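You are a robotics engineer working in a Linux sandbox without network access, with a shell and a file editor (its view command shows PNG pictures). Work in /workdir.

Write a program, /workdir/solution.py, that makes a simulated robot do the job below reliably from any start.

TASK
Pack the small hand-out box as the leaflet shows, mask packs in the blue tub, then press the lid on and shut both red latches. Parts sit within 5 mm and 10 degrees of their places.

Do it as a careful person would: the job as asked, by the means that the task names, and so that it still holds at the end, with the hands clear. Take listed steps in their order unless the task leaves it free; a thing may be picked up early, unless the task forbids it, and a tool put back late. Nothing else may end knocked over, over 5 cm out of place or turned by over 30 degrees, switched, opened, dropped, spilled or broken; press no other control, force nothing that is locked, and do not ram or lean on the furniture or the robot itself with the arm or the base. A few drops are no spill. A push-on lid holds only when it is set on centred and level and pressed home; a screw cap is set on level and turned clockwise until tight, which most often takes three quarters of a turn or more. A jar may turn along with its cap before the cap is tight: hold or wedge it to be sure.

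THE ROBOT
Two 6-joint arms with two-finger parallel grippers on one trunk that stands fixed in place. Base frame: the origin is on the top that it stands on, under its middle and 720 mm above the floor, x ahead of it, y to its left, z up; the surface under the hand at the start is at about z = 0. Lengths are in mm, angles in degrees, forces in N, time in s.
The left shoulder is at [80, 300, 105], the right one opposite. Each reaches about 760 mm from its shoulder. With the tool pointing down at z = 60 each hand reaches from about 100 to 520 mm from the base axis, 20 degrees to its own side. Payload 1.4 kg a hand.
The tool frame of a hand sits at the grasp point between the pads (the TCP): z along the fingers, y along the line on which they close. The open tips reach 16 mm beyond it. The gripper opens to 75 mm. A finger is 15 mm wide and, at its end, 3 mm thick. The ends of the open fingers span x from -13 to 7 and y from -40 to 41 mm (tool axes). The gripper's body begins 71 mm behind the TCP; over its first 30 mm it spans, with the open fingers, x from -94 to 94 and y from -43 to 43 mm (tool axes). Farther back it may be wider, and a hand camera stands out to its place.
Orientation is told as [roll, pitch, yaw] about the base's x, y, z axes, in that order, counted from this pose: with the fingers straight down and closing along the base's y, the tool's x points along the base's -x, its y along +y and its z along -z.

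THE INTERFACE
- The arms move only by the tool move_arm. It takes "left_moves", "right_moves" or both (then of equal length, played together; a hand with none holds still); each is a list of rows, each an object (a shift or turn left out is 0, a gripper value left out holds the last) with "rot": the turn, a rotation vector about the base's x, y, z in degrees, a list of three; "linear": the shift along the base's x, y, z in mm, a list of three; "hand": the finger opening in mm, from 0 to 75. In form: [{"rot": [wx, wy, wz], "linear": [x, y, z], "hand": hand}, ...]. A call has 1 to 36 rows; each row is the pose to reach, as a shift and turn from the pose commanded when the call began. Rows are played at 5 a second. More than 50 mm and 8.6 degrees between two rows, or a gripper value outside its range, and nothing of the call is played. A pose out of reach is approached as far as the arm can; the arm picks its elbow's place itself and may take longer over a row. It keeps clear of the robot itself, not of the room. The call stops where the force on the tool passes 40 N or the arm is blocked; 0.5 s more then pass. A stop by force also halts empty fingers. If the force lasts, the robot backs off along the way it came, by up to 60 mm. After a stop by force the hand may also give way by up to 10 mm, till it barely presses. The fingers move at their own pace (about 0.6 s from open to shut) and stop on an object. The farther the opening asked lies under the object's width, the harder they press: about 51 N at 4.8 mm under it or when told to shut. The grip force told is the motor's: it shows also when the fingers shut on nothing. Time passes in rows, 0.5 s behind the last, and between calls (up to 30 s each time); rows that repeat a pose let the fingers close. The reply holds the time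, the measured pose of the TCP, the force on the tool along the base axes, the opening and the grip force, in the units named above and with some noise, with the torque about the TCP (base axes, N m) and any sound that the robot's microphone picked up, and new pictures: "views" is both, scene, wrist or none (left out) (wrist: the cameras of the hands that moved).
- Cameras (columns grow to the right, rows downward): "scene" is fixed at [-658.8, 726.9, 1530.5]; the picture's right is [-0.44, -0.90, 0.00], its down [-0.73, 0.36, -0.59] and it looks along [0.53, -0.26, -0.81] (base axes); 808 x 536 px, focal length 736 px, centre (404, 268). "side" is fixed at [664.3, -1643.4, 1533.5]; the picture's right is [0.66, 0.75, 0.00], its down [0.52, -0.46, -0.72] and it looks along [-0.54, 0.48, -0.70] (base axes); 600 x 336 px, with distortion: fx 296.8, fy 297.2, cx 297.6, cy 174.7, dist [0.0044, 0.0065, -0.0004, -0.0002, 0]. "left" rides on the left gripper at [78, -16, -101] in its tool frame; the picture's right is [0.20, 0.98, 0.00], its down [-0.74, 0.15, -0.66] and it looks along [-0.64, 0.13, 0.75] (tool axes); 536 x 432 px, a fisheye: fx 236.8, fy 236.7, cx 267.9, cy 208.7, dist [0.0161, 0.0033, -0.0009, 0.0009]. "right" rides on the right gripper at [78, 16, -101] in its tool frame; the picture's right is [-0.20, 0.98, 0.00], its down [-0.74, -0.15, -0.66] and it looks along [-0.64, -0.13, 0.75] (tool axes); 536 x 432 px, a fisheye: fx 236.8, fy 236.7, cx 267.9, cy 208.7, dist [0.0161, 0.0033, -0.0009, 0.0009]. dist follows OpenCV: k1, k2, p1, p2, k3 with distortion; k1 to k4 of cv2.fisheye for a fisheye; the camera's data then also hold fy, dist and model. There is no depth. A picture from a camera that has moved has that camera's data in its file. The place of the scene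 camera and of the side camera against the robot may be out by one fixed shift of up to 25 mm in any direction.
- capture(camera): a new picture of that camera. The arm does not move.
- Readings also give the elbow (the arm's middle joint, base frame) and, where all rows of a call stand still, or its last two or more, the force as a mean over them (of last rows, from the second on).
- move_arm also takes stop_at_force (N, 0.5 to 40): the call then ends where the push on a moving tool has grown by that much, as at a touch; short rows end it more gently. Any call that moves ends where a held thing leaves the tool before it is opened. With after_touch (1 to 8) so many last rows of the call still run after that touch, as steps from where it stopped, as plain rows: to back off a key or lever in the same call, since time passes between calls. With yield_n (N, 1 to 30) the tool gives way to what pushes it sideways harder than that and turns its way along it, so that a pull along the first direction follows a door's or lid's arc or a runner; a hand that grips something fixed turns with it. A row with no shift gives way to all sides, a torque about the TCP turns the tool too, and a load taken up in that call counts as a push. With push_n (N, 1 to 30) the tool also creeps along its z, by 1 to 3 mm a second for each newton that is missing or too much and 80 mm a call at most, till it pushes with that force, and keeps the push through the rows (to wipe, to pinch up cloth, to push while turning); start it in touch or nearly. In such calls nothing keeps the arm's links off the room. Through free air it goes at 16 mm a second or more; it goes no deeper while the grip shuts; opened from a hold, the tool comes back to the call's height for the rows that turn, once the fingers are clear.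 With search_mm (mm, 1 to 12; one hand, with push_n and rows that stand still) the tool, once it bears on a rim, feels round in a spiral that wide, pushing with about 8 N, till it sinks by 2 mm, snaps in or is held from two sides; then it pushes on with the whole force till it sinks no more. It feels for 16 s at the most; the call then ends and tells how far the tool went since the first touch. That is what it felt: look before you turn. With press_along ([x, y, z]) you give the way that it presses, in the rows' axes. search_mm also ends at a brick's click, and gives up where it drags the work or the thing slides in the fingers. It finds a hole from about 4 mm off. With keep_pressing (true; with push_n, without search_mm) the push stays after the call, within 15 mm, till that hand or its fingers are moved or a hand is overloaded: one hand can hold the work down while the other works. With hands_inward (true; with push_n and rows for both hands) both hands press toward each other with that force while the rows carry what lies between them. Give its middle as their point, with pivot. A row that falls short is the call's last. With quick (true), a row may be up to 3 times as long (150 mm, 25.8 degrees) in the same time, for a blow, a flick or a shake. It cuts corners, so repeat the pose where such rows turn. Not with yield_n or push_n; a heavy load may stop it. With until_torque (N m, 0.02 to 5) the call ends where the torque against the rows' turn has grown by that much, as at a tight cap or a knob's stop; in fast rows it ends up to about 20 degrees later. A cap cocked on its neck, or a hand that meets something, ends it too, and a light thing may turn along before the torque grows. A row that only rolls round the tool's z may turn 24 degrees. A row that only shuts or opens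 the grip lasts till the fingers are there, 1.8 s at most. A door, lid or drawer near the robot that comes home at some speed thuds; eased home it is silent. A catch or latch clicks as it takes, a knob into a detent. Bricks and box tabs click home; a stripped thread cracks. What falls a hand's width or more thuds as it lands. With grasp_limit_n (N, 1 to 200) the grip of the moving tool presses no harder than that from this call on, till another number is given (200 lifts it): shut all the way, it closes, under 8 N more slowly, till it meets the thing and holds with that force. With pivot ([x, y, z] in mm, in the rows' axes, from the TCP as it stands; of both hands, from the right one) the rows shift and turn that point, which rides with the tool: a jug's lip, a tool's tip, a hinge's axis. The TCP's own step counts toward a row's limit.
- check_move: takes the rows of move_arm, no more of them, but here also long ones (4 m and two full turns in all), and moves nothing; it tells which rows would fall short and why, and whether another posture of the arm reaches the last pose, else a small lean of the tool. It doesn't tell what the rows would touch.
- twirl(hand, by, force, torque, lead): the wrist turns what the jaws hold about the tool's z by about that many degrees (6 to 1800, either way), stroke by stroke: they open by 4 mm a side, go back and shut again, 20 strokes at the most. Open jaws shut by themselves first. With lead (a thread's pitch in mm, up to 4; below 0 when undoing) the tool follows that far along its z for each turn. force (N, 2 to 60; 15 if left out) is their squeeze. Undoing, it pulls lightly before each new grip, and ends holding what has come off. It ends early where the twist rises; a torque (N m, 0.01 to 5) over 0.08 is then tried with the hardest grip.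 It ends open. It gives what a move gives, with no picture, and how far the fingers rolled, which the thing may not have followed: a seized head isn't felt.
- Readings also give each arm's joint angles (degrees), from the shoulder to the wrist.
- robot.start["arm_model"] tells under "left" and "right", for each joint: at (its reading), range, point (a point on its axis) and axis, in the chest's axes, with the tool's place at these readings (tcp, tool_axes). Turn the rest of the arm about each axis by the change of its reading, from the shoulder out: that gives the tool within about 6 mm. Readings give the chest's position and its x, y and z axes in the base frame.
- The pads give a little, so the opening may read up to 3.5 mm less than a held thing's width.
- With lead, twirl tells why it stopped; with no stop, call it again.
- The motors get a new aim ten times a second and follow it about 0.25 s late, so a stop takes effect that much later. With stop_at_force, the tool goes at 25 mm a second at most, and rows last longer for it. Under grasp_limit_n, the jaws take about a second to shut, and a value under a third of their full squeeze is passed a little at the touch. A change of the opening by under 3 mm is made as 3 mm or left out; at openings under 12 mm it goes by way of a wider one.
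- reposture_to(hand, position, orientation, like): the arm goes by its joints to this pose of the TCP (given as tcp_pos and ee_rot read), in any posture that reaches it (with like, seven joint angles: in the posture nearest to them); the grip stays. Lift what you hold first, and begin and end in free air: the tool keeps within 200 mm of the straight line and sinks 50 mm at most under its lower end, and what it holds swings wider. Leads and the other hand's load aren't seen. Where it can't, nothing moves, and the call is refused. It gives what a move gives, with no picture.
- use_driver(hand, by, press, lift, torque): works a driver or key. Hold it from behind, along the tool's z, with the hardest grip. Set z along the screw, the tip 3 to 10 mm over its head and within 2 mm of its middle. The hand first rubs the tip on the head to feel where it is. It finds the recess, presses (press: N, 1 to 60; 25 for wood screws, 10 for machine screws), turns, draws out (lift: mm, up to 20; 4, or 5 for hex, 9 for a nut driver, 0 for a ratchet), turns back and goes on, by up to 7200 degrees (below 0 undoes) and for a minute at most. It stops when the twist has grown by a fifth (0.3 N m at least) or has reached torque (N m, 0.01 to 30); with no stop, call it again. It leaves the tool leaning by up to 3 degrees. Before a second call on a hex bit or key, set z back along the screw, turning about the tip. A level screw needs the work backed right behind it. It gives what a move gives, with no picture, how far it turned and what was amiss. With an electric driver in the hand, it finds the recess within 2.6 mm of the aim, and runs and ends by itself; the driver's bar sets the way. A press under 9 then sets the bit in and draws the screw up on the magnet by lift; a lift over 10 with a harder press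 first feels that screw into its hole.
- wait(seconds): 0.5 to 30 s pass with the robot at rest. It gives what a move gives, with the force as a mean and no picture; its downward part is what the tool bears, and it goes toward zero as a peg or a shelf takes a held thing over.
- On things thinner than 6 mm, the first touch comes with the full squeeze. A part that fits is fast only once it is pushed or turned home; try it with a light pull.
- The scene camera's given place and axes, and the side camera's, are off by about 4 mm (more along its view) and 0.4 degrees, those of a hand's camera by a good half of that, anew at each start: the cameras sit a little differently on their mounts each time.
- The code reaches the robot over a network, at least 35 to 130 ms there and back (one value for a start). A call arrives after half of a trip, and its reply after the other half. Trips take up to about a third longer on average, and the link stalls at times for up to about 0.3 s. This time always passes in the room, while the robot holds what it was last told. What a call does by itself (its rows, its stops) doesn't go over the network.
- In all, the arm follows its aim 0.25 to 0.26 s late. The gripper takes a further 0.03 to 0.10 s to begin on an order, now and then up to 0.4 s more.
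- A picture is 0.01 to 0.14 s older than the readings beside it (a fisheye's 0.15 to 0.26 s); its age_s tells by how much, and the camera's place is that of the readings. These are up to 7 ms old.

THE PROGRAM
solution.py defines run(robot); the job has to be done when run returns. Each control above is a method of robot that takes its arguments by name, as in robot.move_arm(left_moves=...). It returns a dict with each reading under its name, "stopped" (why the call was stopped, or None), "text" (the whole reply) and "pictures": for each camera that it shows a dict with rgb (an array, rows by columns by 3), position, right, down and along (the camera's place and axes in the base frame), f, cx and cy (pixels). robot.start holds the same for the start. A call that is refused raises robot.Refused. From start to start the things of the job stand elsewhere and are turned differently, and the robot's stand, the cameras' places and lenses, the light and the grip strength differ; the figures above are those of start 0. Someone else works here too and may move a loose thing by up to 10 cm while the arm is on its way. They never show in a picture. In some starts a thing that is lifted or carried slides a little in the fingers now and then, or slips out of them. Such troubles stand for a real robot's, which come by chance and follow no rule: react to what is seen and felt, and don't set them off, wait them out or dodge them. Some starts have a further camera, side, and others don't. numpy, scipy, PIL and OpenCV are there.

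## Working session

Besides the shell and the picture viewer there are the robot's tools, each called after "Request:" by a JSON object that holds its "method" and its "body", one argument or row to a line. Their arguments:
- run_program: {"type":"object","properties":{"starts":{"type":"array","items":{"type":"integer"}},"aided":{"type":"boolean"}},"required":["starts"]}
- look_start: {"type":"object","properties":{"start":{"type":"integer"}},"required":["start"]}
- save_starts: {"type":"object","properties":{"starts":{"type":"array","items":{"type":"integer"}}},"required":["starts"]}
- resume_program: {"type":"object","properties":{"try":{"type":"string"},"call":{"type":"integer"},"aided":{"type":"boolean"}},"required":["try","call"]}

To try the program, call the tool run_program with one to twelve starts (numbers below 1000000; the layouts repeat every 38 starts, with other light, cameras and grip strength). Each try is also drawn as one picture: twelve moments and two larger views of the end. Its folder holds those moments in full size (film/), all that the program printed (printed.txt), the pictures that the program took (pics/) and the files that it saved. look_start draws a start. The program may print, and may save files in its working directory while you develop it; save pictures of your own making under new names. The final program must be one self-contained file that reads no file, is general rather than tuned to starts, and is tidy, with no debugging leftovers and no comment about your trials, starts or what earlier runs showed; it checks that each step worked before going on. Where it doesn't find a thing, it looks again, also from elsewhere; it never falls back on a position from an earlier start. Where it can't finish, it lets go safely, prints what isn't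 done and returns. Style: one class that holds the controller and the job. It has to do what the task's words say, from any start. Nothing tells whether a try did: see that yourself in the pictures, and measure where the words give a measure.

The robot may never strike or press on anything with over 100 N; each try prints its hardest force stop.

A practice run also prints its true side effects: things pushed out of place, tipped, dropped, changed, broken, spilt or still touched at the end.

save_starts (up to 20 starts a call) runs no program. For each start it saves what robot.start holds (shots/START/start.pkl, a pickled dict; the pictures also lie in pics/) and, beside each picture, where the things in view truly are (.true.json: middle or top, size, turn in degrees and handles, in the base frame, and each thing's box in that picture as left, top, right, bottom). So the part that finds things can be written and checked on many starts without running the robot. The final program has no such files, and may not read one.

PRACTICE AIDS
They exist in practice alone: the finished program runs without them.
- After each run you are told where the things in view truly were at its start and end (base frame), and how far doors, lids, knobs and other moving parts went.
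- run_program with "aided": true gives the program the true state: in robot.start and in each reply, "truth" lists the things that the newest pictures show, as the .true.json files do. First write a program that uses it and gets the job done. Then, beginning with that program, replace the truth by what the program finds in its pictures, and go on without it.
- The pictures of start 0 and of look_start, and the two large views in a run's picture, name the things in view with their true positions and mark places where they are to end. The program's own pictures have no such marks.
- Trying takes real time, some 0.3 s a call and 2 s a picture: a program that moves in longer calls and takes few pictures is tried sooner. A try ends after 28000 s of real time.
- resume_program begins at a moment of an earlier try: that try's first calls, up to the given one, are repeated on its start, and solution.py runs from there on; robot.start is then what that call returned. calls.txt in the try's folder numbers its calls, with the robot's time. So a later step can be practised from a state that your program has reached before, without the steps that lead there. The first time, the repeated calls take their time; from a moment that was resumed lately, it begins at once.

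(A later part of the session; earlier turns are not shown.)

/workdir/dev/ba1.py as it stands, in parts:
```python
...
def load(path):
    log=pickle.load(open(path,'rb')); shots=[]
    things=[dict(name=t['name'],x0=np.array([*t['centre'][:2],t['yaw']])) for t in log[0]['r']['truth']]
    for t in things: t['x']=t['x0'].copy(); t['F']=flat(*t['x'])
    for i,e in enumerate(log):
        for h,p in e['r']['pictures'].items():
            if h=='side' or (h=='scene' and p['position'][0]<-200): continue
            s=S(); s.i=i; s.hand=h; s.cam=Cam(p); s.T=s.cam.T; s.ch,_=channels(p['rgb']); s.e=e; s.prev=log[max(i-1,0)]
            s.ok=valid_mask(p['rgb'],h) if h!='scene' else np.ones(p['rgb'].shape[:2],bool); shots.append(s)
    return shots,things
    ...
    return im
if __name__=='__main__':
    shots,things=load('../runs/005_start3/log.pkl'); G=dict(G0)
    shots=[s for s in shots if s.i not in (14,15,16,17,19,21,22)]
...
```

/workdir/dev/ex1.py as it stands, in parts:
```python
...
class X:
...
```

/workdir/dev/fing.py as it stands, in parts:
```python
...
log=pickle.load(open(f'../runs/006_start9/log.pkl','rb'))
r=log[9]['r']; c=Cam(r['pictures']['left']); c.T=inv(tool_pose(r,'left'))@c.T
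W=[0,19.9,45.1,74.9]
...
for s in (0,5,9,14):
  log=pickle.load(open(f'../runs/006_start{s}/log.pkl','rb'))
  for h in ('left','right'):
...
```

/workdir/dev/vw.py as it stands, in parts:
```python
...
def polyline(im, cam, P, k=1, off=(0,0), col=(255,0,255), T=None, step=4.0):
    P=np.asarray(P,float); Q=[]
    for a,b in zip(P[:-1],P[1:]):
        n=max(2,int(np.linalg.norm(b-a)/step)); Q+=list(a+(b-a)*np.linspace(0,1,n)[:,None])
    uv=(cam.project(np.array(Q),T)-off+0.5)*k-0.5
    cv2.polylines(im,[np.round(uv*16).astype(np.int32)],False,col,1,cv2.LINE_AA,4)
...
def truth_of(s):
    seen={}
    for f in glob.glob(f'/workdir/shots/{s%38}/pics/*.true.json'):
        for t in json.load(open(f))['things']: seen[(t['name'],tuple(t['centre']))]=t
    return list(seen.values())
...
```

View /workdir/v/a.png

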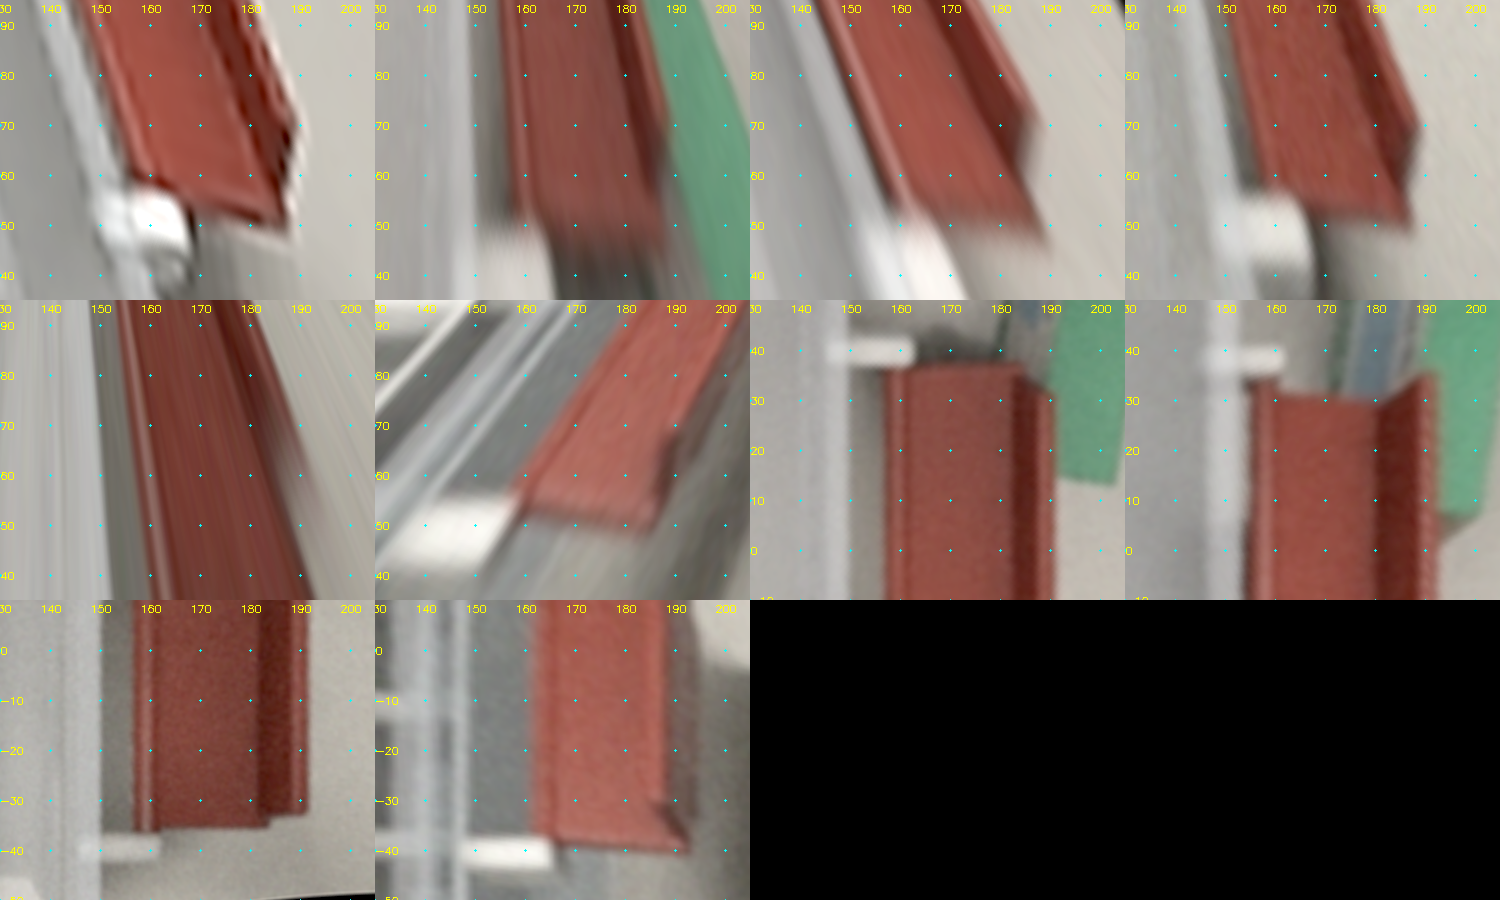

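```bash
cd /workdir/dev; cat > core.py <<'EOF'
import cv2
import numpy as np
from scipy.spatial.transform import Rotation

# ---------------------------------------------------------------- poses (mm, degrees)

DOWN = np.diag([-1.0, 1.0, -1.0])
UP = np.array([0.0, 0.0, 1.0])


def rx(a):
    c, s = np.cos(np.radians(a)), np.sin(np.radians(a))
    return np.array([[1, 0, 0], [0, c, -s], [0, s, c]])


def ry(a):
    c, s = np.cos(np.radians(a)), np.sin(np.radians(a))
    return np.array([[c, 0, s], [0, 1, 0], [-s, 0, c]])


def rz(a):
    c, s = np.cos(np.radians(a)), np.sin(np.radians(a))
    return np.array([[c, -s, 0], [s, c, 0], [0, 0, 1]])


def rotv(v):
    return cv2.Rodrigues(np.radians(np.asarray(v, float)))[0]


def vec(R):
    return np.degrees(Rotation.from_matrix(R).as_rotvec())


def pose(p=(0, 0, 0), R=None):
    T = np.eye(4)
    T[:3, 3] = p
    if R is not None:
        T[:3, :3] = R
    return T


def flat(x, y, yaw, z=0.0):
    return pose((x, y, z), rz(yaw))


def inv(T):
    return pose(-T[:3, :3].T @ T[:3, 3], T[:3, :3].T)


def apply(T, P):
    return np.asarray(P, float) @ T[:3, :3].T + T[:3, 3]


def nudge(T, d):
    """T shifted by d[:3] and turned about its own origin by d[3:], along the outer axes."""
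    return pose(T[:3, 3] + d[:3], rotv(d[3:]) @ T[:3, :3])


def gap(A, B):
    """The nudge that takes B to A."""
    return np.r_[A[:3, 3] - B[:3, 3], vec(A[:3, :3] @ B[:3, :3].T)]


def raised(T, dz):
    return pose(T[:3, 3] + UP * dz, T[:3, :3])


def heading(T):
    return np.degrees(np.arctan2(T[1, 0], T[0, 0]))


def wrap(a, period=360.0):
    return (a + period / 2) % period - period / 2


def norm(v):
    return np.linalg.norm(v, axis=-1)


def unit(v):
    return v / (norm(v)[..., None] + 1e-9)


# ---------------------------------------------------------------- the arms

SIDE = {'left': 1.0, 'right': -1.0}
LOW = np.array([-148.0, -88, 2, -88, 2, -118])
HIGH = np.array([173.0, 118, 175, 88, 178, 118])
UPPER, FORE, WRIST, HAND, CRANK = 264.0, (245.0, 60.0), 74.0, 166.3, 44.0


def shoulder(hand):
    return np.array([60.0, 300 * SIDE[hand], 105.0])


def chain(hand, q):
    """Joint points, joint axes and the tool's pose at the joint angles q."""
    s = SIDE[hand]
    R1 = rz(-s * q[0])
    R2, R3, R4 = R1 @ ry(q[1]), R1 @ ry(q[1] + q[2] - 90), R1 @ ry(q[1] + q[2] + q[3] - 180)
    R5 = R4 @ rx(s * (q[4] - 90))
    R = R5 @ rz(s * q[5]) @ DOWN
    p1 = shoulder(hand)
    p2 = p1 + R1[:, 0] * 20
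    p3 = p2 + R2[:, 2] * UPPER
    p4 = p3 + R3[:, 0] * FORE[0] + R3[:, 2] * FORE[1]
    p5 = p4 - R4[:, 2] * WRIST
    axes = [-s * UP, R1[:, 1], R1[:, 1], R1[:, 1], s * R4[:, 0], s * R5[:, 2]]
    return np.array([p1, p2, p3, p4, p5, p5]), np.array(axes), pose(p5 + R[:, 2] * HAND + R[:, 0] * CRANK, R)


def fk(hand, q):
    return chain(hand, q)[2]


def ik(hand, T):
    """Joint angles for a tool pose, elbow up. Beyond the arm's length the elbow comes out of its range."""
    s, R = SIDE[hand], T[:3, :3]
    w = T[:3, 3] - R[:, 2] * HAND - R[:, 0] * CRANK - shoulder(hand)
    yaw = np.degrees(np.arctan2(w[1], w[0]))
    M = rz(-yaw) @ R @ DOWN
    pitch = np.arctan2(M[0, 2], M[2, 2])
    r, z = np.hypot(w[0], w[1]) - 20 + WRIST * np.sin(pitch), w[2] + WRIST * np.cos(pitch)
    d, f = np.hypot(r, z), np.hypot(*FORE)
    lean = np.arctan2(r, z) - np.arccos(np.clip((UPPER ** 2 + d * d - f * f) / (2 * UPPER * d), -1, 1))
    fore = np.arctan2(FORE[1], FORE[0]) - np.arctan2(z - UPPER * np.cos(lean), r - UPPER * np.sin(lean))
    roll, turn = np.arcsin(np.clip(-M[1, 2], -1, 1)), np.arctan2(M[1, 0], M[1, 1])
    return np.r_[-s * yaw, np.degrees([lean, fore - lean, pitch - fore, s * roll, s * turn]) + (0, 90, 90, 90, 0)]


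def margin(q):
    """Degrees left to the nearest end of a joint's range; a straight elbow counts as one."""
    return min((q - LOW).min(), (HIGH - q).min(), q[2] - 20)


def polar(hand, out, r, z, pitch=0.0, turn=0.0):
    """A tool pose told from an arm's foot: bearing and turn count outward, pitch counts inward."""
    s = SIDE[hand]
    R = rz(s * out)
    return pose(shoulder(hand) * (1, 1, 0) + R[:, 0] * r + UP * z, R @ ry(pitch) @ rz(s * turn) @ DOWN)


def read_pose(reply, hand):
    R = Rotation.from_euler('xyz', reply[hand + '_ee_rot'], degrees=True).as_matrix()
    return pose(reply[hand + '_tcp_pos'], R @ DOWN)
EOF
cat > shapes.py <<'EOF'
from core import *

# ---------------------------------------------------------------- shapes

GREY, GREEN, BLUE, ORANGE, RED, DARK = range(6)


def rounded(l, w, r, z, n=4):
    a = np.radians(np.linspace(0, 90, n))
    q = np.c_[l - r + r * np.cos(a), w - r + r * np.sin(a)]
    q = np.vstack([q, q[::-1] * (-1, 1), -q, q[::-1] * (1, -1)])
    return np.c_[q, np.full(len(q), float(z))]


def ring(r, z):
    return rounded(r, r, r, z, 6)


def slab(x0, x1, y0, y1, z0, z1):
    return np.array([[x0, y0, z0], [x1, y1, z1]], float)


def corners(b):
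    return np.array([[x, y, z] for x in b[:, 0] for y in b[:, 1] for z in b[:, 2]])


def outline(colour, *points):
    """A convex body that is seen as a patch of one colour."""
    return colour, 0.0, np.vstack(points).astype(float)


def line(half, *points):
    """A bright strip along a polyline."""
    return GREY, half, np.vstack(points).astype(float)


def loop(half, points):
    return line(half, points, points[0])

G = dict(xa=-20.5, xb=87.2, xc=119.3, wz=27.7, rx=146.9, ry=105, rz=73.4, rr=13.8, pitch=34, ribz=20.6, ribz2=22.6,
         wl=46, ww=10.5, wr=3, wh=56, capr=8.7, capz=50.3, bh=65.6, tl=55.8, tw=94.7, tr=6, tbl=52.7, tbw=92.5, tz=18.7, th=42, mw=8.5, ml=49.3,
         hx=157, hz=57, px=186, pz=51, lx=191, lz=70, lw=35, lw2=33,
         ll=152, lwid=110, lh=8, lr=14, s1=35, s2=70, sl=120, sh=9, hl=55, hw=8, hz0=24, hz1=32, sw=7,
         f0=2.6, f1=7.3, f2=24, fz=16.5, fk=-9)
def marks(G):
    g = type('g', (), G)
    ribs = np.arange(-2.5, 3) * g.pitch
    latch = np.array([[x, s * y, z] for x, y, z in ((g.hx, g.lw, g.hz), (g.px, g.lw, g.pz), (g.lx, g.lw2, g.lz)) for s in (1, -1)])
    r = g.wr
    return {
    'box': [loop(2.3, rounded(g.rx, g.ry, g.rr, g.rz))] + [line(1.5, (x, -92, g.wz), (x, 92, g.wz)) for x in (g.xa, g.xb, g.xc)]
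        + [line(3.5, (-12, y, g.ribz), (78, y, g.ribz)) for y in ribs] + [line(2.5, (95, y, g.ribz2), (111, y, g.ribz2)) for y in ribs]
        + [outline(RED, latch * (s, 1, 1)) for s in (1, -1)],
    'tub': [outline(DARK, rounded(g.tl, g.tw, g.tr, g.th), rounded(g.tbl, g.tbw, g.tr, 0))] + [line(4, (-40, y, g.tz), (40, y, g.tz)) for y in ribs],
    'mask': [outline(GREEN, rounded(g.ml, g.mw, 0.1, 56, 2))],
    'wipes': [outline(BLUE, *[rounded(g.wl - i, g.ww - i, r - i + 0.5, z, 3) for i, z in ((r, 0), (0, r), (0, g.wh - r), (r, g.wh))])],
    'bottle': [outline(ORANGE, ring(g.capr, g.capz), ring(g.capr, g.bh))],
    'lid': [outline(RED, corners(slab(-g.hl, g.hl, -g.hw, g.hw, g.hz0, g.hz1)))] + [line(g.sw, (-g.sl, y, g.sh), (g.sl, y, g.sh)) for y in (-g.s2, -g.s1, g.s1, g.s2)],
    }
MARKS = marks(G)
RIBS = np.arange(-2.5, 3) * 34.0
SLOTS = np.arange(-2, 3) * 34.0
SOLIDS = {
    'box': [slab(-122 + 100, -19, -97, 97, 0, 28), slab(85.7, 88.7, -97, 97, 0, 28), slab(117.8, 120.8, -97, 97, 0, 28)]
        + [slab(-20, 120, y - 3.5, y + 3.5, 0, 22) for y in RIBS] + [slab(157, 191, -35, 35, 51, 70), slab(-191, -157, -35, 35, 51, 70)],
    'tub': [slab(-56, -52, -95, 95, 0, 44), slab(52, 56, -95, 95, 0, 44), slab(-56, 56, -95, -91, 0, 44), slab(-56, 56, 91, 95, 0, 44)]
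        + [slab(-53, 53, y - 4.5, y + 4.5, 0, 19) for y in RIBS],
    'mask': [slab(-50, 50, -9, 9, 0, 56)],
    'wipes': [slab(-48, 48, -10.5, 10.5, 0, 56)],
    'bottle': [slab(-12, 12, -12, 12, 0, 48), slab(-8.5, 8.5, -8.5, 8.5, 48, 66)],
    'lid': [slab(-55, 55, -8, 8, 8, 32)],
}
CLEAR_SOLIDS = {
    'box': [slab(-150, -141, -107, 107, 0, 75), slab(141, 150, -107, 107, 0, 75), slab(-150, 150, -107, -99, 0, 75), slab(-150, 150, 99, 107, 0, 75)],
    'lid': [slab(-153, 153, -111, 111, 0, 10)],
}
FINGER = ((16.5, -8, 2.8), (-9, -27, 7.3), (-50, -60, 24), (-70, -90, 24))


def finger(width, side, part):
    """Corners of one of the three convex pieces of a finger, in tool axes."""
    return np.array([[x, side * (width / 2 + y), z] for z, back, thick in FINGER[part:part + 2]
                     for x in (7.5, back) for y in (0, thick)])
EOF
cat > see.py <<'EOF'
from shapes import *

# ---------------------------------------------------------------- pictures

ROWS = 304


def hull(V, eye):
    """Those of the points V that make their outline as seen from eye, in order."""
    d = unit(V.mean(0) - eye)
    u = unit(np.cross(d, (0.31, 0.52, 0.8)))
    Q = (V - eye) @ np.column_stack([u, np.cross(d, u), d])
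    order = cv2.convexHull((1000 * Q[:, :2] / np.maximum(Q[:, 2:], 1)).astype(np.float32), returnPoints=False).ravel()
    return np.r_[order, order[0]]


def spread(V, order, step):
    """Evenly spaced places along a polyline: the two ends of each one's segment and its share of it."""
    a, b = order[:-1], order[1:]
    length = norm(V[b] - V[a])
    run = np.r_[0, np.cumsum(length)]
    n = max(1, int(run[-1] / step))
    s = (np.arange(n) + 0.5) * run[-1] / n
    k = np.searchsorted(run, s) - 1
    return a[k], b[k], ((s - run[k]) / length[k])[:, None]


def sample(image, uv):
    uv = uv.astype(np.float32)
    if uv.ndim == 2:
        return sample(image, uv[:, None])[:, 0]
    return cv2.remap(image, uv[..., 0], uv[..., 1], cv2.INTER_LINEAR, borderMode=cv2.BORDER_CONSTANT)


def ramp(x, low, high):
    return np.clip((x - low) / (high - low), 0, 1)


class Shot:
    """A hand camera's picture: its lens, its colour maps and the arm's readings."""

    def __init__(self, hand, reply):
        pic = reply['pictures'][hand]
        self.hand, self.width = hand, reply[hand + '_width']
        self.q = ik(hand, read_pose(reply, hand))
        self.focal, self.centre = np.array([pic['f'], pic['fy']]), np.array([pic['cx'], pic['cy']])
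        self.dist = np.r_[np.array(pic['dist'])[::-1], 1]
        self.rgb = pic['rgb'][:ROWS]
        self.slack = np.zeros(6)
        self.T = self.tool = self.clear = self.maps = self.patches = None

    def pixels(self, Q):
        r = np.hypot(Q[..., 0], Q[..., 1]) + 1e-9
        angle = np.arctan2(r, Q[..., 2])
        bent = angle * np.polyval(self.dist, np.minimum(angle * angle, 2.5))
        return Q[..., :2] * (bent / r)[..., None] * self.focal + self.centre

    def project(self, P):
        return self.pixels((P - self.T[:3, 3]) @ self.T[:3, :3])

    def sees(self, uv):
        return sample(self.clear, uv) > 0.9

    def mask_hand(self):
        """Marks the pixels that lie in the lens's circle and not on the hand."""
        hidden = np.zeros(self.rgb.shape[:2], np.uint8)
        eye = apply(inv(self.tool), self.T[:3, 3])
        for V in [finger(self.width, s, k) for s in (1, -1) for k in range(3)] + [corners(slab(-90, 10, -48, 48, -75, -60))]:
            a, b, f = spread(V, hull(V, eye), 2.0)
            cv2.fillPoly(hidden, [self.project(apply(self.tool, V[a] + (V[b] - V[a]) * f)).astype(np.int32)], 1)
        clear = np.zeros_like(hidden)
        cv2.circle(clear, tuple(self.centre.astype(int)), 260, 1, -1)
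        clear[:2] = clear[-2:] = 0
        self.clear = (clear * (1 - cv2.dilate(hidden, np.ones((9, 9), np.uint8)))).astype(np.float32)

    def table_colours(self):
        x, y = np.meshgrid(np.arange(100, 520, 12.0), np.arange(-450, 600, 12.0))
        uv = self.project(np.c_[x.ravel(), y.ravel(), np.zeros(x.size)])
        uv = uv[self.sees(uv)]
        return sample(cv2.blur(self.rgb, (3, 3)), uv).astype(float) if len(uv) else np.zeros((0, 3))

    def develop(self, tint):
        """Contrast maps to find edges in, and maps of how much each pixel looks like each kind of thing."""
        image = cv2.GaussianBlur(self.rgb.astype(np.float32), (0, 0), 0.7) / tint.astype(np.float32)
        level = np.percentile(image.mean(2)[self.clear > 0], 75)
        R, G, B = cv2.split(image / np.float32(level))
        Y = (R + G + B) / 3
        near, wide = cv2.GaussianBlur(Y, (0, 0), 3) + 0.1, cv2.GaussianBlur(Y, (0, 0), 10) + 0.1
        self.maps = [Y / wide, (G - R - 2 * np.maximum(B - G, 0)) / near, (B - R) / near, (R - B) / near, (R - G) / near, -Y / wide]
        self.R, self.G, self.B, self.Y = R, G, B, Y

    def contrast(self, colour, uv, n, half, offsets):
        """How sharply a map falls along n at each offset or, with a half width, shows a bright strip there."""
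        def fall(o):
            at = uv[:, None] + n[:, None] * o[..., None]
            return sample(self.maps[colour], at - 0.8 * n[:, None]) - sample(self.maps[colour], at + 0.8 * n[:, None])
        offsets = np.broadcast_to(offsets, (len(uv), len(offsets)))
        if colour != GREY:
            return np.maximum(fall(offsets), 0)
        half = np.maximum(half, 1.2)[:, None]
        return np.sqrt(np.maximum(fall(offsets + half), 0) * np.maximum(-fall(offsets - half), 0))


# ---------------------------------------------------------------- what is where

# An arm's errors: joint zeros, shift and tilt of its foot, the camera's mount, sag, joint gains.
ARM_SPREAD = np.array([1, 1, 1, 4, 3, 1.5] + [15, 10, 10, 1, 1] + [1.6, 1.6, 1.6, 0.25, 0.25, 0.25] + [0.1, 0.1, 0.3] + [0.005] * 6)
MOUNT = slice(11, 17)
NA = len(ARM_SPREAD)
SLACK = np.array([0.5, 0.5, 0.5, 0.15, 0.15, 0.15])
STANDING = np.array([12, 12, 0.3, 0.15, 0.15, 8])
EDGE_NOISE = 1.3


def joint_terms(q):
    """How each of the zeros, sags and gains bears on each joint."""
    lean, fore, pitch = np.radians([q[1], q[1] + q[2] - 90, q[1] + q[2] + q[3] - 180])
    wrist = -1.7 * np.sin(pitch)
    elbow = 4.9 * np.cos(fore - 0.24) + wrist
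    sag = np.zeros((6, 3))
    sag[1, 0], sag[2, 1], sag[3, 2] = 8.5 * np.sin(lean) + elbow - 8.5, elbow - 5, wrist
    return np.hstack([np.eye(6), np.zeros((6, 11)), sag, np.diag(q - (0, 25, 73, 80, 90, 0))])


class Thing:
    """Something of the job. T is its pose in the base frame, or in the tool frame of its holder."""

    def __init__(self, kind, T):
        self.kind, self.T = kind, T
        self.holder = None
        self.packed = False
        self.marks, self.solids, self.clear_solids = MARKS[kind], SOLIDS[kind], CLEAR_SOLIDS.get(kind, [])


class Scene:
    """One joint estimate of the arms' errors and the things' poses, fitted to edges in the pictures."""

    def __init__(self, start):
        self.errors = {hand: np.zeros(NA) for hand in SIDE}
        self.mount, self.tint, self.greys = {}, {}, {hand: [] for hand in SIDE}
        for hand in SIDE:
            pic = start['pictures'][hand]
            axes = Rotation.from_matrix(np.column_stack([pic['right'], pic['down'], pic['along']])).as_matrix()
            self.mount[hand] = inv(read_pose(start, hand)) @ pose(pic['position'], axes)
        self.things = []
        self.cov = np.diag(np.tile(ARM_SPREAD, 2) ** 2)
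        for hand in SIDE:
            A = np.zeros((3, 2 * NA))
            A[:, self.columns(hand)] = self.sensitivity(hand, ik(hand, polar(hand, 0, 340, 130)), np.eye(4))[:3]
            A[:, self.columns(hand)[MOUNT]] = 0
            self.cov = np.linalg.inv(np.linalg.inv(self.cov) + A.T @ A / 5.0 ** 2)

    def columns(self, what):
        if isinstance(what, str):
            return NA * list(SIDE).index(what) + np.arange(NA)
        return 2 * NA + 6 * self.things.index(what) + np.arange(6)

    def add(self, kind, T, spread_=STANDING):
        thing = Thing(kind, T)
        self.things.append(thing)
        self.cov = np.pad(self.cov, (0, 6))
        self.doubt(thing, spread_)
        return thing

    def remove(self, thing):
        columns = self.columns(thing)
        self.cov = np.delete(np.delete(self.cov, columns, 0), columns, 1)
        self.things.remove(thing)

    def doubt(self, what, by, anew=False):
        columns = self.columns(what)
        if anew:
            self.cov[columns] = self.cov[:, columns] = 0
        self.cov[columns, columns] += np.square(by)

    def foot(self, hand):
        e, at = self.errors[hand], pose(shoulder(hand))
        return nudge(at, np.r_[e[6:11], 0]) @ inv(at)

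    def true_pose(self, hand, q):
        """Where the tool really is when its joints read q."""
        return self.foot(hand) @ fk(hand, q + joint_terms(q) @ self.errors[hand])

    def joints_for(self, hand, T):
        """What the joints read when the tool really is at T."""
        true = ik(hand, inv(self.foot(hand)) @ T)
        return true - joint_terms(true - self.errors[hand][:6]) @ self.errors[hand]

    def sensitivity(self, hand, q, mount):
        """The nudge of a frame on the tool for each of the arm's errors."""
        terms = joint_terms(q)
        points, axes, tool = chain(hand, q + terms @ self.errors[hand])
        at, R = apply(tool, mount[:3, 3]), tool[:3, :3]
        A = np.vstack([np.radians(np.cross(axes, at - points)).T, axes.T]) @ terms
        A[:3, 6:9], A[3:5, 9:11] = np.eye(3), np.eye(2)
        A[:3, 9:11] = np.radians(np.cross(np.eye(3)[:2], at - points[0])).T
        A[:3, 11:14] = A[3:, 14:17] = R
        return A

    def aim(self, shot):
        shot.tool = nudge(self.true_pose(shot.hand, shot.q), shot.slack)
        shot.T = shot.tool @ nudge(self.mount[shot.hand], self.errors[shot.hand][MOUNT])

    def shot(self, hand, reply):
        shot = Shot(hand, reply)
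        self.aim(shot)
        shot.mask_hand()
        colours = shot.table_colours()
        colours = colours[(colours.min(1) > 50) & (colours.max(1) < 250)]
        self.greys[hand].append(colours[::4] / colours[::4].mean(1, keepdims=True))
        greys = np.vstack(self.greys[hand][:12])
        shot.develop(np.median(greys, 0) if len(greys) > 30 else np.ones(3))
        return shot

    def place(self, thing, shot):
        return shot.tool @ thing.T if thing.holder else thing.T

    def hidden(self, shot, P, owner=None):
        """Which of the points lie behind a solid thing."""
        eye, out = shot.T[:3, 3], np.zeros(len(P), bool)
        for thing in self.things:
            if thing.holder not in (None, shot.hand):
                continue
            back = inv(self.place(thing, shot))
            boxes, start = np.array(thing.solids), apply(back, eye)
            ray = apply(back, P) - start + 1e-6
            ends = (boxes[None] - start) / ray[:, None, None]
            enter, leave = ends.min(2).max(2), ends.max(2).min(2)
            last = 1 - np.where(owner == self.things.index(thing), 12, 1) / norm(ray)
            out |= ((enter < leave) & (leave > 0) & (enter < last[:, None])).any(1)
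        return out

    def edges(self, shot, things):
        """Points along the things' marks that the shot can show, with the direction across each mark."""
        eye, parts = shot.T[:3, 3], []
        for thing in things:
            T = self.place(thing, shot)
            local = apply(inv(T), eye)
            if thing.holder not in (None, shot.hand) or norm(local) > (800 if thing.kind == 'box' else 650):
                continue
            for k, (colour, half, V) in enumerate(thing.marks):
                order = np.arange(len(V)) if half else hull(V, local)
                a, b, f = spread(V, order, 3.0 if colour == ORANGE else 6.0)
                P = V[a] + (V[b] - V[a]) * f
                across = unit(np.cross(V[b] - V[a], P - local))
                if np.sum(across * (P - V.mean(0))) < 0:
                    across = -across
                parts.append(np.c_[P, apply(T, P), across @ T[:3, :3].T,
                                   np.tile((self.things.index(thing), colour, half, k), (len(P), 1)), a, b, f])
        E = np.vstack(parts) if parts else np.zeros((0, 16))
        if len(E):
            E = E[shot.sees(shot.project(E[:, 3:6]))]
        if len(E):
            E = E[~self.hidden(shot, E[:, 3:6], E[:, 9])]
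        uv = shot.project(E[:, 3:6])
        step = shot.project(E[:, 3:6] + E[:, 6:9]) - uv
        return dict(local=E[:, :3], P=E[:, 3:6], across=E[:, 6:9], owner=E[:, 9].astype(int), colour=E[:, 10].astype(int),
                    uv=uv, n=unit(step), scale=norm(step), half=E[:, 11] * norm(step), mark=E[:, 12].astype(int), abf=E[:, 13:])

    def responses(self, shot, e, offsets):
        out = np.zeros((len(e['uv']), len(offsets)), np.float32)
        for colour in np.unique(e['colour']):
            k = e['colour'] == colour
            out[k] = shot.contrast(colour, e['uv'][k], e['n'][k], e['half'][k], offsets)
        return out

    def measure(self, shot, things, reach):
        """Each edge point with how far off the picture shows it (pixels) and how clearly."""
        e = self.edges(shot, things)
        offsets = np.arange(-reach, reach + 0.1, 0.5)
        found = self.responses(shot, e, offsets)
        rows, last = np.arange(len(found)), len(offsets) - 2
        k = np.clip(np.argmax(found * np.exp(-(offsets / reach) ** 2), 1), 1, last)
        for _ in range(2):
            k = np.clip(k + np.sign(found[rows, k + 1] - found[rows, k]).clip(0).astype(int) - (found[rows, k - 1] > found[rows, k]), 1, last)
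        a, b, c = found[rows, k - 1], found[rows, k], found[rows, k + 1]
        e['off'] = offsets[k] + 0.5 * np.clip(0.5 * (a - c) / np.minimum(a - 2 * b + c, -1e-6), -1, 1)
        e['clarity'] = ramp(b, 0.02, np.where(e['colour'] == GREY, 0.08, 0.15)) * (b >= np.maximum(a, c))
        return e

    def slopes(self, e, about):
        """Pixels that each edge point moves across its mark for a nudge about a point."""
        g = e['across'] * e['scale'][:, None]
        return np.hstack([g, np.radians(np.cross(e['P'] - about, g))])

    def fit(self, shots, things, reaches=(5, 4, 3, 3), keep=True):
        """Draws the estimate toward the pictures. With keep, what they tell is also counted as known from now on."""
        prior = np.linalg.inv(self.cov)
        n = len(prior)
        moved = np.zeros(n + 6 * len(shots))
        moved[n:] = np.concatenate([shot.slack for shot in shots])
        for reach in reaches:
            H = np.zeros((len(moved), len(moved)))
            H[:n, :n], H[n:, n:] = prior, np.diag(np.tile(SLACK, len(shots)) ** -2)
            pull = -H @ moved
            for i, shot in enumerate(shots):
                self.aim(shot)
                e = shot.e = self.measure(shot, things, reach)
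                J = np.zeros((len(e['uv']), len(moved)))
                J[:, self.columns(shot.hand)] = -self.slopes(e, shot.T[:3, 3]) @ self.sensitivity(shot.hand, shot.q, self.mount[shot.hand])
                J[:, n + 6 * i:n + 6 * i + 6] = -self.slopes(e, shot.tool[:3, 3])
                for owner in np.unique(e['owner']):
                    thing, k = self.things[owner], np.flatnonzero(e['owner'] == owner)
                    slopes = self.slopes(e, self.place(thing, shot)[:3, 3])[k]
                    if thing.holder:
                        slopes = (slopes.reshape(-1, 3) @ shot.tool[:3, :3]).reshape(-1, 6)
                        J[np.ix_(k, np.setdiff1d(np.arange(len(moved)), self.columns(shot.hand)[MOUNT]))] = 0
                    J[np.ix_(k, self.columns(thing))] = slopes
                weight = e['w'] = e['clarity'] / (1 + (e['off'] / (0.45 * reach)) ** 2) ** 2 / EDGE_NOISE ** 2
                H += J.T @ (J * weight[:, None])
                pull += J.T @ (weight * e['off'])
            step = np.linalg.solve(H, pull)
            moved += step
            for hand in SIDE:
                self.errors[hand] += step[self.columns(hand)]
            for thing in self.things:
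                thing.T = nudge(thing.T, step[self.columns(thing)])
            for i, shot in enumerate(shots):
                shot.slack = moved[n + 6 * i:n + 6 * i + 6].copy()
                self.aim(shot)
        if keep:
            self.cov = np.linalg.inv(H)[:n, :n]

    def support(self, shots, thing):
        """The share of a thing's edge points that the pictures bear out, and how many of them they could show."""
        found = [self.measure(shot, [thing], 3) for shot in shots]
        good = np.concatenate([e['clarity'] * (np.abs(e['off']) < 1.5) for e in found])
        return good.sum() / max(len(good), 1), len(good)
EOF
cat > tv.py <<'EOF'
from see import *
import pickle, json, glob, time, sys
np.set_printoptions(precision=2,suppress=True,linewidth=200)
KIND={'hand-out box':'box','mask tub':'tub','face mask pack':'mask','pocket wipes pack':'wipes','pocket gel bottle':'bottle'}
def truth_of(s):
    seen={}
    for f in glob.glob(f'/workdir/shots/{s%38}/pics/*.true.json'):
        for t in json.load(open(f))['things']: seen[(t['name'],tuple(t['centre']))]=t
    return [(KIND[t['name']],flat(*t['centre'][:2],t['yaw'])) for t in seen.values()]
def sheet(ims, name, cols=3, labels=None):
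    ims=[np.ascontiguousarray(i) for i in ims]
    if labels is not None:
        for i,l in zip(ims,labels): cv2.putText(i,str(l),(4,18),0,0.55,(255,255,0),2)
    while len(ims)%cols: ims.append(np.zeros_like(ims[0]))
    cv2.imwrite('/workdir/v/'+name+'.png',np.vstack([np.hstack(ims[i:i+cols]) for i in range(0,len(ims),cols)])[:,:,::-1])
def big(rgb,k=2): return cv2.resize(rgb,None,fx=k,fy=k,interpolation=cv2.INTER_CUBIC if k>1 else cv2.INTER_AREA)
def show(sc,shot,k=1.0,things=None):
    im=big(shot.rgb,k); e=sc.measure(shot,sc.things if things is None else things,3)
    for z,o,c in zip(e['uv'],e['off'],e['clarity']):
        cv2.circle(im,tuple(np.round(((z+.5)*k-.5)*16).astype(int)),12,(255,0,255) if c>0.3 and abs(o)<1.5 else (255,255,0),-1,cv2.LINE_AA,4)
    return im
def replies(path):
    log=pickle.load(open(path,'rb'))
    return log[0]['r'],[(e['hand'],e['r']) for e in log[1:] if e['hand'] in e['r']['pictures']]
EOF
cat > t1.py <<'EOF'
from tv import *
def coarse(sc,shot,things):
    e=sc.edges(shot,things); offs=np.arange(-30,30.1,0.5)
    if len(e['uv'])<20: return
    R=cv2.GaussianBlur(np.minimum(sc.responses(shot,e,offs),0.15),(0,1),2)
    c=sc.columns(shot.hand); A=sc.sensitivity(shot.hand,shot.q,sc.mount[shot.hand]); C=sc.cov[np.ix_(c,c)]
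    L=np.linalg.cholesky(A@C@A.T+np.diag(SLACK**2)); J=-sc.slopes(e,shot.T[:3,3])@L
    rng=np.random.default_rng(0); sg=1; X=rng.normal(size=(5000,6))
    for it in range(7):
        s=R[np.arange(len(R)),np.clip(np.round((X@J.T+30)*2).astype(int),0,120)].sum(1)-0.05*(X**2).sum(1)
        top=X[np.argsort(-s)[:40]]; sg*=0.55; X=np.vstack([top,top[rng.integers(0,40,2000)]+rng.normal(size=(2000,6))*sg])
    sc.errors[shot.hand]+=C@A.T@np.linalg.solve(L@L.T,L@top[0]); sc.aim(shot)
def solve(s,path):
    start,rs=replies(path); sc=Scene(start)
    for k,T in truth_of(s): sc.add(k,T,[.4,.4,.2,.1,.1,.4])
    shots=[sc.shot(h,r) for h,r in rs]; cov0=sc.cov.copy()
    for sh in sorted(shots,key=lambda sh:-len(sc.edges(sh,sc.things)['uv'])):
        sc.aim(sh); coarse(sc,sh,sc.things); sc.fit([sh],sc.things)
    sc.cov=cov0; sc.fit(shots,sc.things,(4,3,3))
    return sc,shots
RUNS=[(3,'../runs/005_start3/log.pkl')]+[(s,f'../runs/006_start{s}/log.pkl') for s in (0,5,9,14)]
if __name__=='__main__':
  out=[]
  for s,path in RUNS:
    t0=time.time(); sc,shots=solve(s,path)
    print(s,round(time.time()-t0,1),np.std([sh.slack for sh in shots],0),np.array([sc.support(shots,t)[0] for t in sc.things]))
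    for h in SIDE: print('  ',sc.errors[h][:20],sc.errors[h][20:]*100)
    out.append((sc,shots))
  pickle.dump(out,open('t1.pkl','wb'))
EOF
OMP_NUM_THREADS=1 python3 t1.py
```

```text
3 5.6 [0.29 0.28 0.3  0.08 0.08 0.08] [0.79 0.95 0.99 0.92 0.99 0.93 0.77 1.   0.95 0.95 1.   0.98 0.82 0.9  0.96 0.85]
   [-0.27  0.78  1.09  3.33 -0.14  0.17 17.63 -0.09 -4.63 -0.19 -1.07 -1.54  1.08  0.43 -0.14 -0.14 -0.05  0.03  0.11  0.09] [ 0.08 -0.09 -0.5  -0.34  0.21 -0.3 ]
   [ -1.01   0.86   0.49  -3.74  -2.87  -0.22 -12.74  -2.28   1.4   -0.23  -0.97   0.66   1.57  -0.21  -0.16  -0.27  -0.08   0.02  -0.09   0.22] [ 0.35  0.21  0.    0.08 -0.03 -0.52]
0 3.2 [0.2  0.24 0.19 0.08 0.07 0.13] [0.9  1.   0.97 0.83 1.   1.   0.71 1.   0.   0.84 1.   0.86 0.73 1.   0.99 0.74]
   [ 0.15  0.54 -0.63  0.34  0.07  3.07 -0.02  3.23 -3.54  0.3  -0.79 -1.96  2.86 -1.02 -0.15 -0.15 -0.22 -0.04  0.02  0.37] [-0.51 -0.09  1.03 -0.08  0.08 -0.22]
   [ 0.56 -0.2  -0.42  0.73  1.91 -0.05  0.66  0.66 -3.37 -0.44 -0.14 -4.18 -3.06 -0.58 -0.08 -0.34  0.13 -0.06  0.    0.23] [-0.69 -0.11  0.53 -0.01 -0.01 -0.08]
5 3.3 [0.18 0.16 0.28 0.06 0.04 0.11] [0.81 0.98 0.98 0.8  0.97 0.78 1.   0.97 0.75 1.   0.97 0.85 1.   0.97 1.   1.  ]
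   [ 0.57 -0.1  -0.65  0.28  1.77  1.55 -2.06 -0.6  -0.28  0.47 -0.65  1.97  1.7  -1.5  -0.2  -0.22 -0.15 -0.04  0.01  0.49] [-0.51 -0.08  0.77 -0.04  0.04 -0.15]
   [ 0.03  0.31 -0.14 -1.48 -0.18 -1.99 -6.73  0.04 -2.09 -0.23 -0.65 -2.76  2.6   0.03  0.06 -0.21 -0.21 -0.07  0.01  0.31] [-0.68 -0.12  0.58 -0.07  0.16 -0.08]
9 4.1 [0.14 0.2  0.18 0.05 0.05 0.07] [0.86 0.98 0.99 0.73 1.   0.99 0.84 1.   0.99 0.91 1.   0.98 0.83 1.   0.97 0.72]
   [ 0.07  0.44 -0.98 -0.7   0.06 -1.97 -7.03 -0.79 -2.03  0.16 -0.79 -1.95  1.18 -1.31 -0.08  0.01  0.01 -0.02  0.01  0.14] [-0.38 -0.05  0.22 -0.06  0.07 -0.16]
   [-0.19  0.25 -0.39 -0.2  -0.6   1.36 -3.12 -2.35 -1.61 -0.37 -0.71 -3.79 -0.48 -0.71 -0.34 -0.24  0.03 -0.06 -0.    0.37] [-0.68 -0.09  0.65 -0.01  0.03 -0.07]
14 3.5 [0.16 0.14 0.18 0.07 0.07 0.13] [0.88 0.91 0.   0.78 1.   0.99 0.76 1.   1.   0.86 1.   0.   0.79 1.   0.97 0.88]
   [-0.05  0.91 -0.51  2.57  0.85 -3.45  7.88 -4.11 -3.47 -0.08 -1.19 -0.99  3.27 -0.79  0.02  0.11 -0.06 -0.02  0.01  0.37] [-0.62 -0.06  0.44 -0.08  0.18 -0.02]
   [ 0.73  0.95 -0.7  -0.96  3.25 -0.56 -8.56  3.36  0.56  0.21 -1.25  1.82  0.87 -0.56 -0.06 -0.33 -0.05 -0.04  0.01  0.3 ] [-0.53 -0.07  0.27 -0.02 -0.02 -0.09]
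```

```bash
cd /workdir; ls -la dev; ls runs; wc -l dev/*.py
```

```text
total 772436
drwxr-xr-x 2 agent agent      4096 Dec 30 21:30 .
drwxr-xr-x 8 agent agent      4096 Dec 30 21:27 ..
-rw-r--r-- 1 agent agent      2182 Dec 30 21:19 ba0.py
-rw-r--r-- 1 agent agent  22936418 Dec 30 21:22 ba1.pkl
-rw-r--r-- 1 agent agent      7971 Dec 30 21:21 ba1.py
-rw-r--r-- 1 agent agent       399 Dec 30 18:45 build.py
-rw-r--r-- 1 agent agent      1539 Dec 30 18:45 cam.py
-rw-r--r-- 1 agent agent      4297 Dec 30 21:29 core.py
-rw-r--r-- 1 agent agent      1949 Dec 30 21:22 err1.py
-rw-r--r-- 1 agent agent      1454 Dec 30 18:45 ex1.py
-rw-r--r-- 1 agent agent      1578 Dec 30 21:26 fing.py
-rw-r--r-- 1 agent agent      1325 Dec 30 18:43 geo.py
-rw-r--r-- 1 agent agent      2447 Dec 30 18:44 kin.py
-rw-r--r-- 1 agent agent      1092 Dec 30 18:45 run1.py
-rw-r--r-- 1 agent agent       965 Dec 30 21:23 run2.py
-rw-r--r-- 1 agent agent     15820 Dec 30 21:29 see.py
-rw-r--r-- 1 agent agent      3962 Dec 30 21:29 shapes.py
-rw-r--r-- 1 agent agent 767929872 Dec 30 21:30 t1.pkl
-rw-r--r-- 1 agent agent      1659 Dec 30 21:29 t1.py
-rw-r--r-- 1 agent agent      1491 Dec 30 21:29 tv.py
-rw-r--r-- 1 agent agent      3120 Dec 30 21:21 vis.py
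-rw-r--r-- 1 agent agent      2305 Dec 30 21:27 vw.py
003_start3
004_start3
005_start3
006_start0
006_start14
006_start5
006_start9
   27 dev/ba0.py
  122 dev/ba1.py
   11 dev/build.py
   33 dev/cam.py
  145 dev/core.py
   27 dev/err1.py
   29 dev/ex1.py
   17 dev/fing.py
   48 dev/geo.py
   62 dev/kin.py
   14 dev/run1.py
   19 dev/run2.py
  328 dev/see.py
   83 dev/shapes.py
   29 dev/t1.py
   24 dev/tv.py
   69 dev/vis.py
   39 dev/vw.py
 1126 total
```

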